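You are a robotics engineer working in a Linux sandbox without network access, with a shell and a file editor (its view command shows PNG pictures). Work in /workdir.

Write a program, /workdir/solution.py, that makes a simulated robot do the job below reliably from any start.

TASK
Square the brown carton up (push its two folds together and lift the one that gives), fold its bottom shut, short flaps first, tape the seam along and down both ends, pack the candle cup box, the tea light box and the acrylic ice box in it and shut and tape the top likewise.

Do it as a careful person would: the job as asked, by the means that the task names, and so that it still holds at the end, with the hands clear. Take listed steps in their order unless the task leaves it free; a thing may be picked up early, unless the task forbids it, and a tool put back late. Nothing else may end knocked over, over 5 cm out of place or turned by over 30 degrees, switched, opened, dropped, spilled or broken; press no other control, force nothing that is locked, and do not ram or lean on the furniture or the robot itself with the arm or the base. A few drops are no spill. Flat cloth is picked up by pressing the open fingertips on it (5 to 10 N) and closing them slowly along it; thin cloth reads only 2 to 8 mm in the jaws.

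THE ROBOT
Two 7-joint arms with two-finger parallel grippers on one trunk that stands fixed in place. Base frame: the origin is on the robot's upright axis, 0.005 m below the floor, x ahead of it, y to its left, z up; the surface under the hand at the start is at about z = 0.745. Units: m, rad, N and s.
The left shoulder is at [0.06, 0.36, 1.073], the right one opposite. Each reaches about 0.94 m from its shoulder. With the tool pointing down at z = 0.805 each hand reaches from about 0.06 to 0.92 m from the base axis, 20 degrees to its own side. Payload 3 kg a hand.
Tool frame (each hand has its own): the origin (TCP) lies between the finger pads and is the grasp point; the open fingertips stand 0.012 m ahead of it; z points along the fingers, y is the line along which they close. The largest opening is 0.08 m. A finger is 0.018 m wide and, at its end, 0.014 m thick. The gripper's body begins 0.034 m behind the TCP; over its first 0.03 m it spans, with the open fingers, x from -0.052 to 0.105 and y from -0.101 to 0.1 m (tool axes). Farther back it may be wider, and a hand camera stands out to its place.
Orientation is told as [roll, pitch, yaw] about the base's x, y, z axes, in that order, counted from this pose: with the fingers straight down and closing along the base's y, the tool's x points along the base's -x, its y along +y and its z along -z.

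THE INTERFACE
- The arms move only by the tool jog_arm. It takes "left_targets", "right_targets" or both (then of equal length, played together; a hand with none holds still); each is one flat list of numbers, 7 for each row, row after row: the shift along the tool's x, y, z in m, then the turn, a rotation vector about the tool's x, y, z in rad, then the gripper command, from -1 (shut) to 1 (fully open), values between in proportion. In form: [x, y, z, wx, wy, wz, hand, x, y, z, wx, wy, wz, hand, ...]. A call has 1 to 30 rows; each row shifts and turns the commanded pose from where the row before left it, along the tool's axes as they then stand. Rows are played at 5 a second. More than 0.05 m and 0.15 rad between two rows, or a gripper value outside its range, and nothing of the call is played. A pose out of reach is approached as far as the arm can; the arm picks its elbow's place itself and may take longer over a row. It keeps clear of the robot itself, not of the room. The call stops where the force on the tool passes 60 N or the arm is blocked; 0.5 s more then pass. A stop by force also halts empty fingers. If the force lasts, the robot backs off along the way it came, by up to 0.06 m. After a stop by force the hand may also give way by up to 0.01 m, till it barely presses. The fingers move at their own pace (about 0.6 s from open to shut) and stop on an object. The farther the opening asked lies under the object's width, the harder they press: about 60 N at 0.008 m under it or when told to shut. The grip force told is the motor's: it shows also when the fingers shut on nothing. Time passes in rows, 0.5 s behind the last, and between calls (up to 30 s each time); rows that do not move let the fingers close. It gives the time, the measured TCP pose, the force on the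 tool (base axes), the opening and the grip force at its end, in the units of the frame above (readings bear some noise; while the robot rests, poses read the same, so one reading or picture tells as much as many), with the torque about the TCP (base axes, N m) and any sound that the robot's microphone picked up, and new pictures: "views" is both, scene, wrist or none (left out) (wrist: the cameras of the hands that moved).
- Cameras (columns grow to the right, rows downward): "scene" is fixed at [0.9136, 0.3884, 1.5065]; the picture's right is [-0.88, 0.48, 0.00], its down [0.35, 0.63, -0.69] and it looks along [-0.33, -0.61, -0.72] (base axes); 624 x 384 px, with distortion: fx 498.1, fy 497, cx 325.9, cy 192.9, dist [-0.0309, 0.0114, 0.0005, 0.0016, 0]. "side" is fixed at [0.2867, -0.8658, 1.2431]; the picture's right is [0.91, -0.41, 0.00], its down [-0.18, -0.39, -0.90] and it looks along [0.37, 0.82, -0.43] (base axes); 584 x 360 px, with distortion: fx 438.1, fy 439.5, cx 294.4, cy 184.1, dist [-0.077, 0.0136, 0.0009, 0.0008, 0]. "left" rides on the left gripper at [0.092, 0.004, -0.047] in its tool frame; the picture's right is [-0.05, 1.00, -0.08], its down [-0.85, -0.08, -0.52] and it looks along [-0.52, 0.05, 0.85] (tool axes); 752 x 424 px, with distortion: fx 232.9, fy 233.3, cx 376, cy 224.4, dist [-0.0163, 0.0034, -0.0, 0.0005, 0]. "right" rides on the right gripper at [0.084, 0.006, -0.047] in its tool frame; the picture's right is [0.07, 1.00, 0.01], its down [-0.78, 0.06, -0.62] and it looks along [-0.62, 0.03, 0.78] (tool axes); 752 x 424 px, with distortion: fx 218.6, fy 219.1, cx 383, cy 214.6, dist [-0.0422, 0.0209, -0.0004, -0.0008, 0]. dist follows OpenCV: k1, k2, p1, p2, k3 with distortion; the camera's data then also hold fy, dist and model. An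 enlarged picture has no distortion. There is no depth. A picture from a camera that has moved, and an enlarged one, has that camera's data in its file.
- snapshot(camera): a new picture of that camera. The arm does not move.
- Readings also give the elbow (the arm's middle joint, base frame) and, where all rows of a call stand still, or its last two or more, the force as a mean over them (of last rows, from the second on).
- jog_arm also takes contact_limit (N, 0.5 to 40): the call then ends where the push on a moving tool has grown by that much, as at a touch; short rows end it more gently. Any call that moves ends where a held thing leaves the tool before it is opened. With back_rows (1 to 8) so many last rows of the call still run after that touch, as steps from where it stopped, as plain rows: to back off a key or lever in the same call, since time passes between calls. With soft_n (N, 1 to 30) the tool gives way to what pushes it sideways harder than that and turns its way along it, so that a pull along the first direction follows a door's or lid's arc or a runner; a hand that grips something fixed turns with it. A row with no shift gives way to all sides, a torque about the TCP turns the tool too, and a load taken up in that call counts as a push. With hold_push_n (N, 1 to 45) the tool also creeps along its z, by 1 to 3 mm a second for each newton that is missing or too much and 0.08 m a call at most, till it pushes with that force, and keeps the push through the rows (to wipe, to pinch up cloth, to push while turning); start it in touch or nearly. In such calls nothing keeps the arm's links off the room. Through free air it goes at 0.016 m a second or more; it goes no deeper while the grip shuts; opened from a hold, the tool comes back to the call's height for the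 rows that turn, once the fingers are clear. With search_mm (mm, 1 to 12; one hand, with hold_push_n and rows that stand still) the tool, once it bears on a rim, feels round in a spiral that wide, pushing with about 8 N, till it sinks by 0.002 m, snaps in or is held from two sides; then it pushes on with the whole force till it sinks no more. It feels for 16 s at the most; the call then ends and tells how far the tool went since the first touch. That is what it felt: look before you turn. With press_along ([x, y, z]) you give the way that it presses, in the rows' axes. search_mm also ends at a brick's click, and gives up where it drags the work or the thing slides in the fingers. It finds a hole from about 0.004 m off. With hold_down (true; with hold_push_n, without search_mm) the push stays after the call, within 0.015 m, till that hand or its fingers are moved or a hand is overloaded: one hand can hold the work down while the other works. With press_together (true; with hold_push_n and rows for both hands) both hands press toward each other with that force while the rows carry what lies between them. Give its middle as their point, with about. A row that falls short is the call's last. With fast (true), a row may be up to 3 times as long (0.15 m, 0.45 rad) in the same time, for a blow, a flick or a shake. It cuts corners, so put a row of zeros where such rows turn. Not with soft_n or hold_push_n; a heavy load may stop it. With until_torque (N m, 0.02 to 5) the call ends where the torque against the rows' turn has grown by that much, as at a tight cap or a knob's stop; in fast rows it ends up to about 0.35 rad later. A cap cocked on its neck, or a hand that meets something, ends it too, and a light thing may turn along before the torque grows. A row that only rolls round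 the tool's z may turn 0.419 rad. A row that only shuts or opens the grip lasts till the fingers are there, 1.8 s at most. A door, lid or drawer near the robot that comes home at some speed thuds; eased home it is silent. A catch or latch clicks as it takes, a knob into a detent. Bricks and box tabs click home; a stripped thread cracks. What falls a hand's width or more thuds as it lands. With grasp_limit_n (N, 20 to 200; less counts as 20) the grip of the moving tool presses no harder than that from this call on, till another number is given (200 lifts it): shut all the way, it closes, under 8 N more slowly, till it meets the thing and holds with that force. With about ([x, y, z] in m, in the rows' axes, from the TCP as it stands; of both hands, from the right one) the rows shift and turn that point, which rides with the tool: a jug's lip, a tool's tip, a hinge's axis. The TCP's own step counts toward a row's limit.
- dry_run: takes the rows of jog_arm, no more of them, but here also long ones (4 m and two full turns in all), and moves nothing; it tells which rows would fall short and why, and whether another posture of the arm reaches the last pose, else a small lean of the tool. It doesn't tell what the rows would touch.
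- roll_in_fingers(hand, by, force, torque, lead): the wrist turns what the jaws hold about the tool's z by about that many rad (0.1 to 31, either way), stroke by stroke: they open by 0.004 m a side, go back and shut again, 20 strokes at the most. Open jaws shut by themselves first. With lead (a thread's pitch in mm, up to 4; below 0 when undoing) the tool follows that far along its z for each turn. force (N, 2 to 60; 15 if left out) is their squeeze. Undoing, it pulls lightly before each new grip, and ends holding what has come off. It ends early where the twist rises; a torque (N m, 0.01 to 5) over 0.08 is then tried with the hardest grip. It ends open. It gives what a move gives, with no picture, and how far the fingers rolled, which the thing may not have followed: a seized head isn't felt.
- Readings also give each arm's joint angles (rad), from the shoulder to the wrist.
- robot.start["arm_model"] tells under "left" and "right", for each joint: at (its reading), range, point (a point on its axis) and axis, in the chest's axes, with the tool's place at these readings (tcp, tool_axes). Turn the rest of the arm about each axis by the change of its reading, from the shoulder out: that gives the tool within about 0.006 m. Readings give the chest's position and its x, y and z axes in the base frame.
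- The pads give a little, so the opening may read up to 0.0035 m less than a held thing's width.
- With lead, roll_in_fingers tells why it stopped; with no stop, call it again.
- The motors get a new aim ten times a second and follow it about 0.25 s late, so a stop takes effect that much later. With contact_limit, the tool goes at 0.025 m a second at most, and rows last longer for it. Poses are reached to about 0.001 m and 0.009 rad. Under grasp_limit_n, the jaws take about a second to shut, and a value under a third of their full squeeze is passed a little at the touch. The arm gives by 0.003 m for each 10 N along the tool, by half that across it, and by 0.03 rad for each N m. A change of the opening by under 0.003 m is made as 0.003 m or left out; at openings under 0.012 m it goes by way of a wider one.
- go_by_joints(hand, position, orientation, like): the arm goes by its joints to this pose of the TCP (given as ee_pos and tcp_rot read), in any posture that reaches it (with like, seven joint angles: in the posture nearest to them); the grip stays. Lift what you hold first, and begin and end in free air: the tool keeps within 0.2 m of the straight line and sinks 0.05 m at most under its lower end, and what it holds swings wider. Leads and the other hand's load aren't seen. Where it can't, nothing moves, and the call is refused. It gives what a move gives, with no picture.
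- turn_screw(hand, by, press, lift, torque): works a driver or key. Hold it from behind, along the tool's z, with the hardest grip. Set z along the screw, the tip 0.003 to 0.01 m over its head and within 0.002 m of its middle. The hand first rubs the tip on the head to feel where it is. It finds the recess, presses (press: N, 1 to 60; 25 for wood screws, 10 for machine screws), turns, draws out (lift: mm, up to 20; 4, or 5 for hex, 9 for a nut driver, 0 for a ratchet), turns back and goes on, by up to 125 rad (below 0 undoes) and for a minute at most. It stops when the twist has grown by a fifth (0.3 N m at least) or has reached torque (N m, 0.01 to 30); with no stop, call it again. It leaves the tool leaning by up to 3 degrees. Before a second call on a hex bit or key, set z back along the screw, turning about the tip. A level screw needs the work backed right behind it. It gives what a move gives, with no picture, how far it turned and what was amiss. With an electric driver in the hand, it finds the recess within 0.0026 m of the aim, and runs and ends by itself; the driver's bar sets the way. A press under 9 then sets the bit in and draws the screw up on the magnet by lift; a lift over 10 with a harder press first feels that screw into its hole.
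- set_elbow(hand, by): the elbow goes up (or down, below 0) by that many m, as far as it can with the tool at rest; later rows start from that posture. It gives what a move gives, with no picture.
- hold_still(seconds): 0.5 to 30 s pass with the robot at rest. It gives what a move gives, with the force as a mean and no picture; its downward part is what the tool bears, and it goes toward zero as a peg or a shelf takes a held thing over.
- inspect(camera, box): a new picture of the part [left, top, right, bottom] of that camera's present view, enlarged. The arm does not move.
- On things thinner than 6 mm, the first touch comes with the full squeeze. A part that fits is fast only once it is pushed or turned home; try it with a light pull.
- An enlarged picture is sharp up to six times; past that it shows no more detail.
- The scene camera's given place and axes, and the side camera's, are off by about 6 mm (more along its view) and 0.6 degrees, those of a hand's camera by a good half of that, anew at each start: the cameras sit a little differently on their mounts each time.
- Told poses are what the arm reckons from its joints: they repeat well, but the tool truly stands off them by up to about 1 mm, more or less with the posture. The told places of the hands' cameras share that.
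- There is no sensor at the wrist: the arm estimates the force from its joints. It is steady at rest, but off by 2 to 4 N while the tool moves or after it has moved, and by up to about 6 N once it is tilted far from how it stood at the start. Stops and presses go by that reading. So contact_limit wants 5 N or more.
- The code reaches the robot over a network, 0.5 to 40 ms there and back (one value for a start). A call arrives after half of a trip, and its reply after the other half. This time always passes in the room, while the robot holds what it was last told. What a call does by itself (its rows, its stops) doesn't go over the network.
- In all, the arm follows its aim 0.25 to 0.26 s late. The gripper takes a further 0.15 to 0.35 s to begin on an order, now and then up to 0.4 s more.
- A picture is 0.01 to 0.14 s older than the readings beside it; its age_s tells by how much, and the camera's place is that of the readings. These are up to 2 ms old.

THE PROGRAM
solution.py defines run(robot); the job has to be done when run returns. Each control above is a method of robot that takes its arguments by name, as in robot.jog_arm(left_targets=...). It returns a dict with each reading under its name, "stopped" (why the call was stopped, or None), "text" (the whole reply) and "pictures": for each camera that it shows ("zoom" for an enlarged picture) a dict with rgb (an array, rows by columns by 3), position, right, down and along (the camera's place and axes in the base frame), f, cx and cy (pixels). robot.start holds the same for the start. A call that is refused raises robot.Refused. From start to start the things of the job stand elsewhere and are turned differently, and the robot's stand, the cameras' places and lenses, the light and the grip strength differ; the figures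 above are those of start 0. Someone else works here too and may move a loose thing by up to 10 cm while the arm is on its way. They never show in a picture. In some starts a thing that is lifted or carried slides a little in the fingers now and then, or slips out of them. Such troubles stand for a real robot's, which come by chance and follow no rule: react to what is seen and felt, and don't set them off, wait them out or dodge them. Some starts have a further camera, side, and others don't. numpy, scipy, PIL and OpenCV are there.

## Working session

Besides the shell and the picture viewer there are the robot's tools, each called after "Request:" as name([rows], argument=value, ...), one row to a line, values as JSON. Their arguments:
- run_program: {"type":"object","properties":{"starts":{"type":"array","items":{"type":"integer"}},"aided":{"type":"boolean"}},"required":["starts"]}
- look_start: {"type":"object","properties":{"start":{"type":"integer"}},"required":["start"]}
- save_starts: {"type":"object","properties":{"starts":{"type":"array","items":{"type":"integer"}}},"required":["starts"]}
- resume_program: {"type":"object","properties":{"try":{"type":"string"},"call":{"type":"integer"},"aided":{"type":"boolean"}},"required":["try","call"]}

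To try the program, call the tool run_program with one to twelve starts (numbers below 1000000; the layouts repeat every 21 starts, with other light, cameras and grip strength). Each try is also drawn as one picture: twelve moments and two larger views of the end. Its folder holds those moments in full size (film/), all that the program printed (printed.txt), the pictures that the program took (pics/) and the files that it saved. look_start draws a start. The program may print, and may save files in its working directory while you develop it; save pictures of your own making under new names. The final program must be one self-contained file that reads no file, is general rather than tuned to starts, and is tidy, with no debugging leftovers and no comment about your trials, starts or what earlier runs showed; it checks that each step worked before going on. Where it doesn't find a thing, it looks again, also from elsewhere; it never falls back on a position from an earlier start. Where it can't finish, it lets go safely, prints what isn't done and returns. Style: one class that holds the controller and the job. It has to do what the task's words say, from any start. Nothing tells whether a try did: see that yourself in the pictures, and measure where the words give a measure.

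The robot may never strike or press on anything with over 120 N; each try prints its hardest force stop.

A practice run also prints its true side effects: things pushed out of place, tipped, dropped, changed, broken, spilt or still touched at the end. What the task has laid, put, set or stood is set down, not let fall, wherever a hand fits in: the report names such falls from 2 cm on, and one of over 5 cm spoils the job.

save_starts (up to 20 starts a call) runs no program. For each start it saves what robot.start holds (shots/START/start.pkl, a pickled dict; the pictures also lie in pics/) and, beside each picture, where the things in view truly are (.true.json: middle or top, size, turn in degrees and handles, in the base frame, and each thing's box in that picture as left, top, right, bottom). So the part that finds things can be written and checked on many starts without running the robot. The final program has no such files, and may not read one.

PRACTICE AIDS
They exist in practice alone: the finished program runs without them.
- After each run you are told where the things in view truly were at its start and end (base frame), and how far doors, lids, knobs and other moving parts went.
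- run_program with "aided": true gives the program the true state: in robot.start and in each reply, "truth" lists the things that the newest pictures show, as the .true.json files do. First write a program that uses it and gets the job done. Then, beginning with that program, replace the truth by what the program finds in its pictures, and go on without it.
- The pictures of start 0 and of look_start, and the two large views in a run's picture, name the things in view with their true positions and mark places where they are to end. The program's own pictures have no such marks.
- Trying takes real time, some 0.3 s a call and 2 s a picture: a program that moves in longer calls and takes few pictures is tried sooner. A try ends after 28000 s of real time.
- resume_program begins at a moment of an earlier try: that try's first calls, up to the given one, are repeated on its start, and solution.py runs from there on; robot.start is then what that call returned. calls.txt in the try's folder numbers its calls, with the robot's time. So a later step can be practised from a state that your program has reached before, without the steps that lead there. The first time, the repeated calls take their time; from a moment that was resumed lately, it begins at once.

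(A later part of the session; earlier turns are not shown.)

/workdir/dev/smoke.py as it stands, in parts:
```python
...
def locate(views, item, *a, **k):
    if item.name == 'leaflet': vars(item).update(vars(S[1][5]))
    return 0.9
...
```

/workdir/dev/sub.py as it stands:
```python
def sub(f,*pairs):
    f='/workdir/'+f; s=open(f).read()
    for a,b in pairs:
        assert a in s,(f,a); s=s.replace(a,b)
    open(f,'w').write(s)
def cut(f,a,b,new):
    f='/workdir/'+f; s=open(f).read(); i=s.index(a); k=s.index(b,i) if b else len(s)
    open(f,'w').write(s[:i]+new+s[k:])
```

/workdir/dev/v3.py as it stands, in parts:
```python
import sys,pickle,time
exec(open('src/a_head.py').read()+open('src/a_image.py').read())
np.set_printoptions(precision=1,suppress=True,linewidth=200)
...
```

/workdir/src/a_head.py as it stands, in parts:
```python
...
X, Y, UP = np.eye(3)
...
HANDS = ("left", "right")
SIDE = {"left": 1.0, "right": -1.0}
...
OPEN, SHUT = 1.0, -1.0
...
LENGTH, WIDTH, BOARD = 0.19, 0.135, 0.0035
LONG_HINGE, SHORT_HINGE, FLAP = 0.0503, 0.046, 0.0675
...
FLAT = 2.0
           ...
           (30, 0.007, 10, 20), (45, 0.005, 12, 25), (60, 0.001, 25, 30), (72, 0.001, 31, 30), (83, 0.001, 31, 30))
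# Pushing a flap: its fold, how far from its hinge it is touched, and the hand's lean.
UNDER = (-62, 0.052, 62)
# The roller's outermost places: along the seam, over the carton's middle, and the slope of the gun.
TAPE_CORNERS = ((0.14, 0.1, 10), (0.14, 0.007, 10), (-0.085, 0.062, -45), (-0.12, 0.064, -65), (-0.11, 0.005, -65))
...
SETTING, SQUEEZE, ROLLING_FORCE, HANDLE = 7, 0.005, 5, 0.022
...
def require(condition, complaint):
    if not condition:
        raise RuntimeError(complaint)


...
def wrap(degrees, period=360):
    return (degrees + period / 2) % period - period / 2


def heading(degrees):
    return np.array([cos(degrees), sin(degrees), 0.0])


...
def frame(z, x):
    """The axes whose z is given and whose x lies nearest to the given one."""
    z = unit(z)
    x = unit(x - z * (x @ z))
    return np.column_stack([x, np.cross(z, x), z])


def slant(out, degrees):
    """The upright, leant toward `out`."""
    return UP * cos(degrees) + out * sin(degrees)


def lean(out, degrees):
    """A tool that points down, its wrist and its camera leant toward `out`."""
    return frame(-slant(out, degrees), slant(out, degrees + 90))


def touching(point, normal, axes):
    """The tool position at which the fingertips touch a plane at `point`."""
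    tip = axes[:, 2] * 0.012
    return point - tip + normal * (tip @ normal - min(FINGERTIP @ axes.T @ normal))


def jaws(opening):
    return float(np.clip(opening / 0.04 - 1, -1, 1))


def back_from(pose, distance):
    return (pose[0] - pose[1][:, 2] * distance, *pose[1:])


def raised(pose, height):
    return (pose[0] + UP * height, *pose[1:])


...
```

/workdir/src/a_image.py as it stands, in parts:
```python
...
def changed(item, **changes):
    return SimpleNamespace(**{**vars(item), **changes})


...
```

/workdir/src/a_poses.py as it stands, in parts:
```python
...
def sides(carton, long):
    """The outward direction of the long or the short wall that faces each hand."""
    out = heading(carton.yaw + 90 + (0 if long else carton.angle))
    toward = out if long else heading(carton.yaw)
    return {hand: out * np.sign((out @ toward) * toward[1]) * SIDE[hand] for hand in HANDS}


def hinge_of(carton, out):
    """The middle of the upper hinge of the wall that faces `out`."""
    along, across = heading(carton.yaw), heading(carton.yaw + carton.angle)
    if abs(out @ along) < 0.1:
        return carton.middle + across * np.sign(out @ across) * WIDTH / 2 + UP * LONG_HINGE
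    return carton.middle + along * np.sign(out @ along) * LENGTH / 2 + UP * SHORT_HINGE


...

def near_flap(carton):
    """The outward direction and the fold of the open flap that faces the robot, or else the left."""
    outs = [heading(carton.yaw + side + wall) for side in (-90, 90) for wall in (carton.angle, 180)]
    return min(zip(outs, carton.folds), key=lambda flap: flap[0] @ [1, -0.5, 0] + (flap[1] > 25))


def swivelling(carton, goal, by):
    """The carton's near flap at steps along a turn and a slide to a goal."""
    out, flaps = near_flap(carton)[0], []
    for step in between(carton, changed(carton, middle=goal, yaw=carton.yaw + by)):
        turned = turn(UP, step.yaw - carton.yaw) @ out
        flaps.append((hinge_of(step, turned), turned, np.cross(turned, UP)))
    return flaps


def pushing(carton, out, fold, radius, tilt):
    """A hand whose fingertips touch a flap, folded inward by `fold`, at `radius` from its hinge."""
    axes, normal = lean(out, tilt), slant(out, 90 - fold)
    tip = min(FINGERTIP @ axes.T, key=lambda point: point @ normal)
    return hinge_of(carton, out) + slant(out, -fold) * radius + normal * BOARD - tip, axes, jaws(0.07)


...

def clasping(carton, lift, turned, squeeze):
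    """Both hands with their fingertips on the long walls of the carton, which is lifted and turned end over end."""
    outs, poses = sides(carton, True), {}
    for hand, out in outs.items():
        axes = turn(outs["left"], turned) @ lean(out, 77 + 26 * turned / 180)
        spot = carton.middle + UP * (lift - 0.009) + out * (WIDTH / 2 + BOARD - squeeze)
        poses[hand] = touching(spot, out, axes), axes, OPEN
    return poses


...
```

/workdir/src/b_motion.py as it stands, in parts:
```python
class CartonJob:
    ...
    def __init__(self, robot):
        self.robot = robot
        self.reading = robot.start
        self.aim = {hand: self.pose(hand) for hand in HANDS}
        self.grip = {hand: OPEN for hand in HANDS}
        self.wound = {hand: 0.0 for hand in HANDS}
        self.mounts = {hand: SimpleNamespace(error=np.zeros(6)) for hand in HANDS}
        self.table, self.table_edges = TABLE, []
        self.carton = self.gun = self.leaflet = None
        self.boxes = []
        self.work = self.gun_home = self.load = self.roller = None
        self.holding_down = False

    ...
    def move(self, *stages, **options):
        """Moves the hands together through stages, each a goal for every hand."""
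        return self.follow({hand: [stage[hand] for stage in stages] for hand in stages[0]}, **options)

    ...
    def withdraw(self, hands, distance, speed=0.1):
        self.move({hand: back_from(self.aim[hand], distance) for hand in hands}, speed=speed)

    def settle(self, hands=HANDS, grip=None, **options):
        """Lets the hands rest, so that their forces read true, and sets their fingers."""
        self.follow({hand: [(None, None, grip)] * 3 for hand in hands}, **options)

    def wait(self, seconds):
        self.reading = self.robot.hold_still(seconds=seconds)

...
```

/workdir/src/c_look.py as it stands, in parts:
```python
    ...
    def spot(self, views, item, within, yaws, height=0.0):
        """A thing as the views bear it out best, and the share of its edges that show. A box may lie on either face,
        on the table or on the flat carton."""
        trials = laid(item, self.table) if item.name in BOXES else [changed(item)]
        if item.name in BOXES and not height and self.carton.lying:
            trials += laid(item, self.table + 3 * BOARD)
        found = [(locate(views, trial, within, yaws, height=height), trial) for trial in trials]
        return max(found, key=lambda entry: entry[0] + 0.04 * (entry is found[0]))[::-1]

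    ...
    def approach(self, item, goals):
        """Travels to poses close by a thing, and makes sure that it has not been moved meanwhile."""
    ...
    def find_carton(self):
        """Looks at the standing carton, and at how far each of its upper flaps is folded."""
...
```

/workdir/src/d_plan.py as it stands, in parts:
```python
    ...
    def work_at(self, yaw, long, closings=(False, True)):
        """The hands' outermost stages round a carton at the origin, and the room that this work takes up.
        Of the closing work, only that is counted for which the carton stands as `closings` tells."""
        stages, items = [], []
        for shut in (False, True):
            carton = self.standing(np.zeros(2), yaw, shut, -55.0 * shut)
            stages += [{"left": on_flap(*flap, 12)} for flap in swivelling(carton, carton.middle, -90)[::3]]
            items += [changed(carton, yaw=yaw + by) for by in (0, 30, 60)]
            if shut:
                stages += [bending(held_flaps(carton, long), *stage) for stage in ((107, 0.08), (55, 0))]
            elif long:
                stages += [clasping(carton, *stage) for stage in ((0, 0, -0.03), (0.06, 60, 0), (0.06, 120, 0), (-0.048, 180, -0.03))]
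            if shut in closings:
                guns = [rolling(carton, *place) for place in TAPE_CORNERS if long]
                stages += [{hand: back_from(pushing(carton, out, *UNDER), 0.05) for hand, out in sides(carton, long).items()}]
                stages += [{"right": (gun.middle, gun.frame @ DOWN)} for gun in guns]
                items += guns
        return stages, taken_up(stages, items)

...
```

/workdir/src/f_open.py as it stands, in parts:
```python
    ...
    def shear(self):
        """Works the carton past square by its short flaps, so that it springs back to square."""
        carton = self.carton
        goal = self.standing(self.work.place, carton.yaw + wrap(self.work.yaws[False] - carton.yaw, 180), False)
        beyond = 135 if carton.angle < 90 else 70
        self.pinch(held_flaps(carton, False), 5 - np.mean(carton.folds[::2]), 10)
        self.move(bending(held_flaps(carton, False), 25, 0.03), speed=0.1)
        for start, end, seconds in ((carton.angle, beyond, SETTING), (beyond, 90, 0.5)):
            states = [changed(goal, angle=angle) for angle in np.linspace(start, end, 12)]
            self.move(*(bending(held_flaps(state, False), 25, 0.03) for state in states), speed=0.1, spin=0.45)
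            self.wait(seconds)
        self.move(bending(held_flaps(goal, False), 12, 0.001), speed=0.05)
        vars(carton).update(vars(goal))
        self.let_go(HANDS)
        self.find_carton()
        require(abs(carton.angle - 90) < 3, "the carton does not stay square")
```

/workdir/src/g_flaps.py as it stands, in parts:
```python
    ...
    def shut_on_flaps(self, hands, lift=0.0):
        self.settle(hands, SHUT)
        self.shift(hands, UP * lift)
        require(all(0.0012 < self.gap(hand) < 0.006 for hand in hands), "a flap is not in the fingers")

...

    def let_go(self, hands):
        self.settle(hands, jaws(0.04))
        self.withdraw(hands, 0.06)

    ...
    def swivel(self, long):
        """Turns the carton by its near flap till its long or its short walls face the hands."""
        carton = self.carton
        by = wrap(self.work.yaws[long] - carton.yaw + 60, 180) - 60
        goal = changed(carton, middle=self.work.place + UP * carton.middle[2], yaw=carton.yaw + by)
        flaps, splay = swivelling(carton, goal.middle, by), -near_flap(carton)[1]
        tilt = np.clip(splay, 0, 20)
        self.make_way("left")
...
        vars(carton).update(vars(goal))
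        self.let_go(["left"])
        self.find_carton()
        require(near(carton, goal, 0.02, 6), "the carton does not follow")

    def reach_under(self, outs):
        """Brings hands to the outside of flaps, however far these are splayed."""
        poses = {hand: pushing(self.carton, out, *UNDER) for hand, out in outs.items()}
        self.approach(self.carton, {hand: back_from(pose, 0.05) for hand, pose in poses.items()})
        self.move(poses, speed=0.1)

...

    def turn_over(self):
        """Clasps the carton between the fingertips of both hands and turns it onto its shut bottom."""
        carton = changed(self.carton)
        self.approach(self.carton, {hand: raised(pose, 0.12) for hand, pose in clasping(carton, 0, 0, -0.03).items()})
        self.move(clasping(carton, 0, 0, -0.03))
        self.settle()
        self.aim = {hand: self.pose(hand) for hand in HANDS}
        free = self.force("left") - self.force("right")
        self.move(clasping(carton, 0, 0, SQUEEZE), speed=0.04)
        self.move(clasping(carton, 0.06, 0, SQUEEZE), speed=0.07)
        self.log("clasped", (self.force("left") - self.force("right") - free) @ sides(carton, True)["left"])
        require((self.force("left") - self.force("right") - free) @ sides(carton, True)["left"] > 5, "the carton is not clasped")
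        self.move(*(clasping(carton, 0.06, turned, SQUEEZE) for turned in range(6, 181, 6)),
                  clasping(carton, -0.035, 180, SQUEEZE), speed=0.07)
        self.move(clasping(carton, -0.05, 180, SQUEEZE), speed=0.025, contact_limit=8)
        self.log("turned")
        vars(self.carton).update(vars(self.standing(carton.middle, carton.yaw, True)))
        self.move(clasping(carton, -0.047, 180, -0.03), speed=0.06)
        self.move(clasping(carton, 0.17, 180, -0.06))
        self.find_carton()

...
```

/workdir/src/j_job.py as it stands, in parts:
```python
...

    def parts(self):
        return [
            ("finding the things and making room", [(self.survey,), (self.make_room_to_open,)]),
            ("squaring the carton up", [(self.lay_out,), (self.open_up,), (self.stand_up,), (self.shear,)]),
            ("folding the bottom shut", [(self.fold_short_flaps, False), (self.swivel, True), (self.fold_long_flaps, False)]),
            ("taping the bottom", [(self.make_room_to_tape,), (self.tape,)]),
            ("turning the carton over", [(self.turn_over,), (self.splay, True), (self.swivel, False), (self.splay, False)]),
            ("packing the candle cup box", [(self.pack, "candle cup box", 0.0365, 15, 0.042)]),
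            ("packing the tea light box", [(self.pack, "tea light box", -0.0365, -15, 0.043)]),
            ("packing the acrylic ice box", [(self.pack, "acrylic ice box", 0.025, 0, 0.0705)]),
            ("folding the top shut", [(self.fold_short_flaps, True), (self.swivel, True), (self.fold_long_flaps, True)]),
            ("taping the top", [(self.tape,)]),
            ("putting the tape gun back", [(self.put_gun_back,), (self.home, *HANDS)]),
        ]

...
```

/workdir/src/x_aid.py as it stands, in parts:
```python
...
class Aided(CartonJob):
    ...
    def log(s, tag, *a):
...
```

```bash
cd /workdir && cat > tmp/e.py <<'E'
import sys; sys.path.insert(0,'dev')
from sub import *
cut('src/a_head.py','# Pushing a flap: its fold','# The roller','''# Pushing a short and a long flap: its fold, how far from its hinge it is touched, and the hand's lean.
# The pads meet the flap squarely as long as they can: slanted, they slip, and the light carton slides away.
PUSHING = (((-62, 0.05, 62), (-25, 0.044, 84), (0, 0.044, 84), (15, 0.043, 74), (30, 0.043, 62), (45, 0.0385, 57),
            (60, 0.03, 57), (90, 0.027, 57), (105, 0.024, 57), (130, 0.021, 55)),
           ((-62, 0.05, 62), (-25, 0.048, 84), (0, 0.048, 84), (45, 0.048, 45), (60, 0.047, 38), (98, 0.046, 38)))
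''')
cut('src/a_poses.py','def near_flap(','def swivelling','''def flap_index(carton, out):
    return int(np.argmax([heading(carton.yaw + side + wall) @ out for side in (-90, 90) for wall in (carton.angle, 180)]))


def near_flap(carton):
    """The outward direction of the open flap that faces the robot, or else the left."""
    outs = [out for long in (False, True) for out in sides(carton, long).values()]
    return min(outs, key=lambda out: out @ [1, -0.5, 0] + (carton.folds[flap_index(carton, out)] > 20))


def far_side(carton):
    """The outward direction of the long wall that faces away from the robot."""
    return heading(wrap(carton.yaw + 90, 180))


''')
sub('src/a_poses.py',('near_flap(carton)[0], []','near_flap(carton), []'),
  ('out * np.sign((out @ toward) * toward[1]) * SIDE[hand]','out * np.copysign(SIDE[hand], (out @ toward) * toward[1] * SIDE[hand])'))
cut('src/a_poses.py','def pushing(','def clasping','''def pushing(carton, out, fold):
    """A hand whose fingertips touch a flap that is folded inward by so many degrees."""
    folds, radii, leans = np.transpose(PUSHING[flap_index(carton, out) % 2])
    axes, normal = lean(out, np.interp(fold, folds, leans)), slant(out, 90 - fold)
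    spot = hinge_of(carton, out) + slant(out, -fold) * np.interp(fold, folds, radii) + normal * BOARD
    return touching(spot, normal, axes), axes, jaws(0.07)


def under_flaps(carton, long, away=0.0):
    """Both hands on the outside of their flaps, however far these are splayed."""
    return {hand: back_from(pushing(carton, out, -62), away) for hand, out in sides(carton, long).items()}


def trapping(carton, fold, height):
    """The left hand on the side edge of the far long flap; the right one's open fingertips so high over both short flaps."""
    out, side = far_side(carton), np.cross(UP, far_side(carton))
    flap = slant(out, -fold)
    return {"left": (hinge_of(carton, out) + flap * 0.053 + side * (LENGTH / 2 - 0.013), frame(-side - flap * 0.15, -flap)),
            "right": (carton.middle - out * 0.03 + UP * (SHORT_HINGE + BOARD + 0.012 + height), frame(-UP, -out), OPEN)}


''')
cut('src/g_flaps.py','    def reach_under','    def turn_over','''    def fold_flaps(self, long, deepest):
        """Pushes two opposite flaps in and holds them till their creases have set. Both hands begin to push
        at the same moment, so that each holds the carton against the other."""
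        carton, outs = self.carton, sides(self.carton, long)
        rests = {hand: min(carton.folds[flap_index(carton, out)], 70) for hand, out in outs.items()}
        self.approach(carton, under_flaps(carton, long, 0.05))
        self.move(under_flaps(carton, long), speed=0.1)
        self.move(*({hand: pushing(carton, out, np.clip(rests[hand] + ahead, -62, deepest)) for hand, out in outs.items()}
                    for ahead in np.arange(-55 - max(rests.values()), deepest + 9 - min(rests.values()), 9)), speed=0.045)
        self.log("pushed")
        self.wait(SETTING)
        self.move(*({hand: pushing(carton, out, fold) for hand, out in outs.items()} for fold in (90, 75, 60, 45)), speed=0.04)
        carton.folds[int(long)::2] = deepest / 2
        self.withdraw(HANDS, 0.06)
        self.find_carton()
        require(min(carton.folds[int(long)::2]) > (30 if long else 40), "a flap stands up again")

    def trap_short_flaps(self):
        """Holds the short flaps shut and folds the far long flap over them, so that they stay down."""
        carton, index = self.carton, flap_index(self.carton, far_side(self.carton))
        rest = min(carton.folds[index], 35)
        before = trapping(carton, rest, 0.07)
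        self.approach(carton, {**before, "left": (*back_from(before["left"], 0.07), jaws(0.036))})
        self.move(before, speed=0.08)
        self.shut_on_flaps(["left"])
        self.log("side pinch")
        self.move(*(trapping(carton, fold, -0.003) for fold in np.linspace(rest, 40, 10)), trapping(carton, 45, 0.02),
                  trapping(carton, 62, 0.06), speed=0.06, spin=0.5)
        self.log("trapped")
        self.wait(SETTING)
        self.move(trapping(carton, 50, 0.1), trapping(carton, 34, 0.12), speed=0.1, spin=0.5)
        carton.folds[::2], carton.folds[index] = 85, 32
        self.let_go(["left"], 0.02)
        self.find_carton()
        require(carton.folds[index] > 20, "the long flap does not stay over the short ones")

''')
sub('src/g_flaps.py',
 ("-near_flap(carton)[1]","-carton.folds[flap_index(carton, near_flap(carton))]"),
 ('''    def let_go(self, hands):
        self.settle(hands, jaws(0.04))''','''    def let_go(self, hands, opening=0.04):
        self.settle(hands, jaws(opening))'''),
 ('''        self.approach(self.carton, {hand: raised(pose, 0.12) for hand, pose in clasping(carton, 0, 0, -0.03).items()})
        self.move(clasping(carton, 0, 0, -0.03))''','''        self.approach(self.carton, {hand: (carton.middle + slant(out, 35) * 0.22, lean(out, 25), OPEN)
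                                    for hand, out in sides(carton, True).items()})
        self.move(clasping(carton, 0.06, 0, -0.04), clasping(carton, 0, 0, -0.03))'''))
sub('src/d_plan.py',
 ('''                stages += [{hand: back_from(pushing(carton, out, *UNDER), 0.05) for hand, out in sides(carton, long).items()}]
''','''                stages += [under_flaps(carton, long, 0.05), {hand: pushing(carton, out, -25) for hand, out in sides(carton, long).items()}]
                stages += [trapping(carton, fold, 0) for fold in (carton.folds[1], 60) if not long]
'''))
sub('src/j_job.py',
 ("[(self.fold_short_flaps, False), (self.swivel, True), (self.fold_long_flaps, False)]","[(self.fold_flaps, False, 130), *long_flaps]"),
 ("[(self.fold_short_flaps, True), (self.swivel, True), (self.fold_long_flaps, True)]","[(self.fold_flaps, False, 105), *long_flaps]"),
 ("    def parts(self):\n","    def parts(self):\n        long_flaps = [(self.trap_short_flaps,), (self.swivel, True), (self.fold_flaps, True, 97)]\n"))
sub('src/c_look.py',
 ('''        found = [(locate(''','''        if item.name == "carton" and item.angle != FLAT and not self.squared:
            trials += [changed(item, angle=float(angle)) for angle in range(20, 60 if item.lying else 115, 13)]
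        found = [(locate('''),
 ('on the table or on the flat carton."""','on the table or on the flat carton; a carton that is not yet squared may stand at any angle."""'))
sub('src/b_motion.py',("self.holding_down = False","self.holding_down = self.squared = False"))
sub('src/f_open.py',('''"the carton does not stay square")
''','''"the carton does not stay square")
        self.squared = True

'''))
E
python3 tmp/e.py; dev/mk.sh dev/retry.py; OMP_NUM_THREADS=1 python3 dev/smoke.py; grep -h "step 7" runs/070_start{10,13,14,4}/log.txt; dev/lg.sh 070_start10 12 32 200
```

```text
The carton is packed, shut and taped.
452 calls
== 167 step 7 fold_short_flaps t=399
== 145 step 7 fold_short_flaps t=357
== 146 step 7 fold_short_flaps t=351
== 145 step 7 fold_short_flaps t=345
== 12 step 1 survey t=52
12 work: [0.512 0.16 0. ] {True: 10, False: -90} []
14 found: candle cup box off [1. 0. 0.] yaw 0.2 support 0.86
16 approach: candle cup box off [1. 0. 0.] yaw 0.2 | there off [0. 1. 0.] yaw 0.1 | gain 0.00 support 0.83
 [18] ['stopped in row 5 (left hand)']
20 trouble: L[-0.8 -0.3 2.6] R[-0.2 -0.1 -0.1] | th 2.0 mid [0.686 0.148 0.737] yaw 63.9
25 found: carton off [-0. 1. -0.] yaw -0.2 ang 2.0 support 0.48
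25 work: [0.512 0.16 0. ] {True: 10, False: -90} []
27 found: candle cup box off [0. 0. 0.] yaw -0.0 support 0.88
29 approach: candle cup box off [0. 0. 0.] yaw -0.0 | there off [-0. 1. 0.] yaw -0.2 | gain 0.00 support 0.89
```

```bash
cd /workdir && ls && wc -l src/*.py && ls runs | tail -20
```

```text
__pycache__
crop.py
data
dev
mont.py
old
pics
runs
shots
show.py
solution.py
src
start0
tmp
  186 src/a_head.py
  336 src/a_image.py
  180 src/a_poses.py
  120 src/b_motion.py
  117 src/c_look.py
  114 src/d_plan.py
  126 src/e_handle.py
   70 src/f_open.py
  113 src/g_flaps.py
  102 src/h_tape.py
   62 src/j_job.py
  112 src/x_aid.py
 1638 total
064_start4
065_start1
065_start10
065_start13
065_start4
066_start1
067_start10
068_start1
068_start10
068_start13
068_start14
068_start2
068_start4
069_start1
070_start1
070_start10
070_start13
070_start14
070_start4
071_start10
```

```bash
cd /workdir && cat src/g_flaps.py src/j_job.py
```

```text
    # ------------------------------------------------------------------ flaps

    def shut_on_flaps(self, hands, lift=0.0):
        self.settle(hands, SHUT)
        self.shift(hands, UP * lift)
        require(all(0.0012 < self.gap(hand) < 0.006 for hand in hands), "a flap is not in the fingers")

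    def pinch(self, flaps, splay, tilt):
        """Takes hold of flaps that are splayed so far, and brings them to the hands' tilt."""
        poses = {hand: (*on_flap(*flap, splay, tilt), jaws(0.026 + 0.001 * abs(tilt - splay))) for hand, flap in flaps.items()}
        self.approach(self.carton, {hand: back_from(pose, 0.07) for hand, pose in poses.items()})
        self.move(poses, speed=0.08)
        self.move({hand: (*on_flap(*flap, tilt), jaws(0.02)) for hand, flap in flaps.items()}, speed=0.05)
        self.shut_on_flaps(flaps)

    def let_go(self, hands, opening=0.04):
        self.settle(hands, jaws(opening))
        self.withdraw(hands, 0.06)

    def splay(self, long):
        """Bends two opposite flaps outward till they stay there."""
        flaps = held_flaps(self.carton, long)
        self.pinch(flaps, 0, 35 if long else 22)
        stages = (45, 0), (60, 0.01), (75, 0.03), (90, 0.05), (107, 0.08), (90, 0.06), (70, 0.03), (55, 0.01), (55, 0.001)
        self.move(*(bending(flaps, *stage) for stage in stages), speed=0.1, spin=0.5)
        self.carton.folds[int(long)::2] = -52
        self.let_go(HANDS)
        self.find_carton()
        require(max(self.carton.folds[int(long)::2]) < -25, "the flaps do not stay out")

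    def swivel(self, long):
        """Turns the carton by its near flap till its long or its short walls face the hands."""
        carton = self.carton
        by = wrap(self.work.yaws[long] - carton.yaw + 60, 180) - 60
        goal = changed(carton, middle=self.work.place + UP * carton.middle[2], yaw=carton.yaw + by)
        flaps, splay = swivelling(carton, goal.middle, by), -carton.folds[flap_index(carton, near_flap(carton))]
        tilt = np.clip(splay, 0, 20)
        self.make_way("left")
        self.pinch({"left": flaps[0]}, splay, tilt)
        self.move(*(bending({"left": flap}, tilt, 0.001) for flap in flaps), speed=0.08, spin=0.5)
        vars(carton).update(vars(goal))
        self.let_go(["left"])
        self.find_carton()
        require(near(carton, goal, 0.02, 6), "the carton does not follow")

    def fold_flaps(self, long, deepest):
        """Pushes two opposite flaps in and holds them till their creases have set. Both hands begin to push
        at the same moment, so that each holds the carton against the other."""
        carton, outs = self.carton, sides(self.carton, long)
        rests = {hand: min(carton.folds[flap_index(carton, out)], 70) for hand, out in outs.items()}
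        self.approach(carton, under_flaps(carton, long, 0.05))
        self.move(under_flaps(carton, long), speed=0.1)
        self.move(*({hand: pushing(carton, out, np.clip(rests[hand] + ahead, -62, deepest)) for hand, out in outs.items()}
                    for ahead in np.arange(-55 - max(rests.values()), deepest + 9 - min(rests.values()), 9)), speed=0.045)
        self.log("pushed")
        self.wait(SETTING)
        self.move(*({hand: pushing(carton, out, fold) for hand, out in outs.items()} for fold in (90, 75, 60, 45)), speed=0.04)
        carton.folds[int(long)::2] = deepest / 2
        self.withdraw(HANDS, 0.06)
        self.find_carton()
        require(min(carton.folds[int(long)::2]) > (30 if long else 40), "a flap stands up again")

    def trap_short_flaps(self):
        """Holds the short flaps shut and folds the far long flap over them, so that they stay down."""
        carton, index = self.carton, flap_index(self.carton, far_side(self.carton))
        rest = min(carton.folds[index], 35)
        before = trapping(carton, rest, 0.07)
        self.approach(carton, {**before, "left": (*back_from(before["left"], 0.07), jaws(0.036))})
        self.move(before, speed=0.08)
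        self.shut_on_flaps(["left"])
        self.log("side pinch")
        self.move(*(trapping(carton, fold, -0.003) for fold in np.linspace(rest, 40, 10)), trapping(carton, 45, 0.02),
                  trapping(carton, 62, 0.06), speed=0.06, spin=0.5)
        self.log("trapped")
        self.wait(SETTING)
        self.move(trapping(carton, 50, 0.1), trapping(carton, 34, 0.12), speed=0.1, spin=0.5)
        carton.folds[::2], carton.folds[index] = 85, 32
        self.let_go(["left"], 0.02)
        self.find_carton()
        require(carton.folds[index] > 20, "the long flap does not stay over the short ones")

    def turn_over(self):
        """Clasps the carton between the fingertips of both hands and turns it onto its shut bottom."""
        carton = changed(self.carton)
        self.approach(self.carton, {hand: (carton.middle + slant(out, 35) * 0.22, lean(out, 25), OPEN)
                                    for hand, out in sides(carton, True).items()})
        self.move(clasping(carton, 0.06, 0, -0.04), clasping(carton, 0, 0, -0.03))
        self.settle()
        self.aim = {hand: self.pose(hand) for hand in HANDS}
        free = self.force("left") - self.force("right")
        self.move(clasping(carton, 0, 0, SQUEEZE), speed=0.04)
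        self.move(clasping(carton, 0.06, 0, SQUEEZE), speed=0.07)
        self.log("clasped", (self.force("left") - self.force("right") - free) @ sides(carton, True)["left"])
        require((self.force("left") - self.force("right") - free) @ sides(carton, True)["left"] > 5, "the carton is not clasped")
        self.move(*(clasping(carton, 0.06, turned, SQUEEZE) for turned in range(6, 181, 6)),
                  clasping(carton, -0.035, 180, SQUEEZE), speed=0.07)
        self.move(clasping(carton, -0.05, 180, SQUEEZE), speed=0.025, contact_limit=8)
        self.log("turned")
        vars(self.carton).update(vars(self.standing(carton.middle, carton.yaw, True)))
        self.move(clasping(carton, -0.047, 180, -0.03), speed=0.06)
        self.move(clasping(carton, 0.17, 180, -0.06))
        self.find_carton()

    def pack_box(self, box, offset, roll, height):
        """Sets a box crosswise into the carton, `offset` from its middle; a rolled hand dips deeper into the opening."""
        pitches = [12 if roll else 0]
        self.clear_away(box, np.zeros((0, 3)), pitches)
        along = heading(wrap(self.carton.yaw - 90, 180) + 90)
        middle = np.r_[(self.carton.middle + along * offset)[:2], self.table + height]
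        goals = [changed(box, middle=middle, yaw=bearing(along) + by, frame=turn(np.cross(along, UP), roll)) for by in (90, -90)]
        self.set_down(self.take(box, goals, pitches), over=0.095 if roll else 0.06)
        self.find_carton()

    # ------------------------------------------------------------------ the job

    def recover(self):
        """Lets go, sets down what is held and brings the hands clear."""
        self.aim, self.holding_down = {hand: self.pose(hand) for hand in HANDS}, False
        load = self.load
        if load and not self.has_load():
            load.item.middle, self.load = np.r_[self.aim[load.hand][0][:2], load.item.middle[2]], None
        free = [hand for hand in HANDS if not self.load or hand != load.hand]
        self.settle(free, OPEN)
        self.withdraw(free, 0.03)
        self.home(*free)
        if self.load:
            self.home(load.hand)
            self.set_down(changed(load.item))
            self.home(load.hand)

    def insist(self, step, *arguments):
        """Takes a step; where that fails, lets go, looks again and takes it anew."""
        for tries_left in (2, 1, 0):
            try:
                return step(*arguments)
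            except (RuntimeError, self.robot.Refused) as trouble:
                print("Trouble:", trouble)
                self.log("trouble")
                self.recover()
                if not tries_left:
                    raise
                if self.work:
                    self.find(self.carton) if self.carton.lying else self.find_carton()

    def pack(self, name, *how):
        self.pack_box(next(box for box in self.boxes if box.name == name), *how)

    def parts(self):
        long_flaps = [(self.trap_short_flaps,), (self.swivel, True), (self.fold_flaps, True, 97)]
        return [
            ("finding the things and making room", [(self.survey,), (self.make_room_to_open,)]),
            ("squaring the carton up", [(self.lay_out,), (self.open_up,), (self.stand_up,), (self.shear,)]),
            ("folding the bottom shut", [(self.fold_flaps, False, 130), *long_flaps]),
            ("taping the bottom", [(self.make_room_to_tape,), (self.tape,)]),
            ("turning the carton over", [(self.turn_over,), (self.splay, True), (self.swivel, False), (self.splay, False)]),
            ("packing the candle cup box", [(self.pack, "candle cup box", 0.0365, 15, 0.042)]),
            ("packing the tea light box", [(self.pack, "tea light box", -0.0365, -15, 0.043)]),
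            ("packing the acrylic ice box", [(self.pack, "acrylic ice box", 0.025, 0, 0.0705)]),
            ("folding the top shut", [(self.fold_flaps, False, 105), *long_flaps]),
            ("taping the top", [(self.tape,)]),
            ("putting the tape gun back", [(self.put_gun_back,), (self.home, *HANDS)]),
        ]

    def run(self):
        parts = self.parts()
        try:
            while parts:
                for step in parts[0][1]:
                    self.insist(*step)
                parts.pop(0)
            print("The carton is packed, shut and taped.")
        except (RuntimeError, self.robot.Refused) as trouble:
            print("Stopped (%s). Not done: %s, and all that follows it." % (trouble, parts[0][0]))
```

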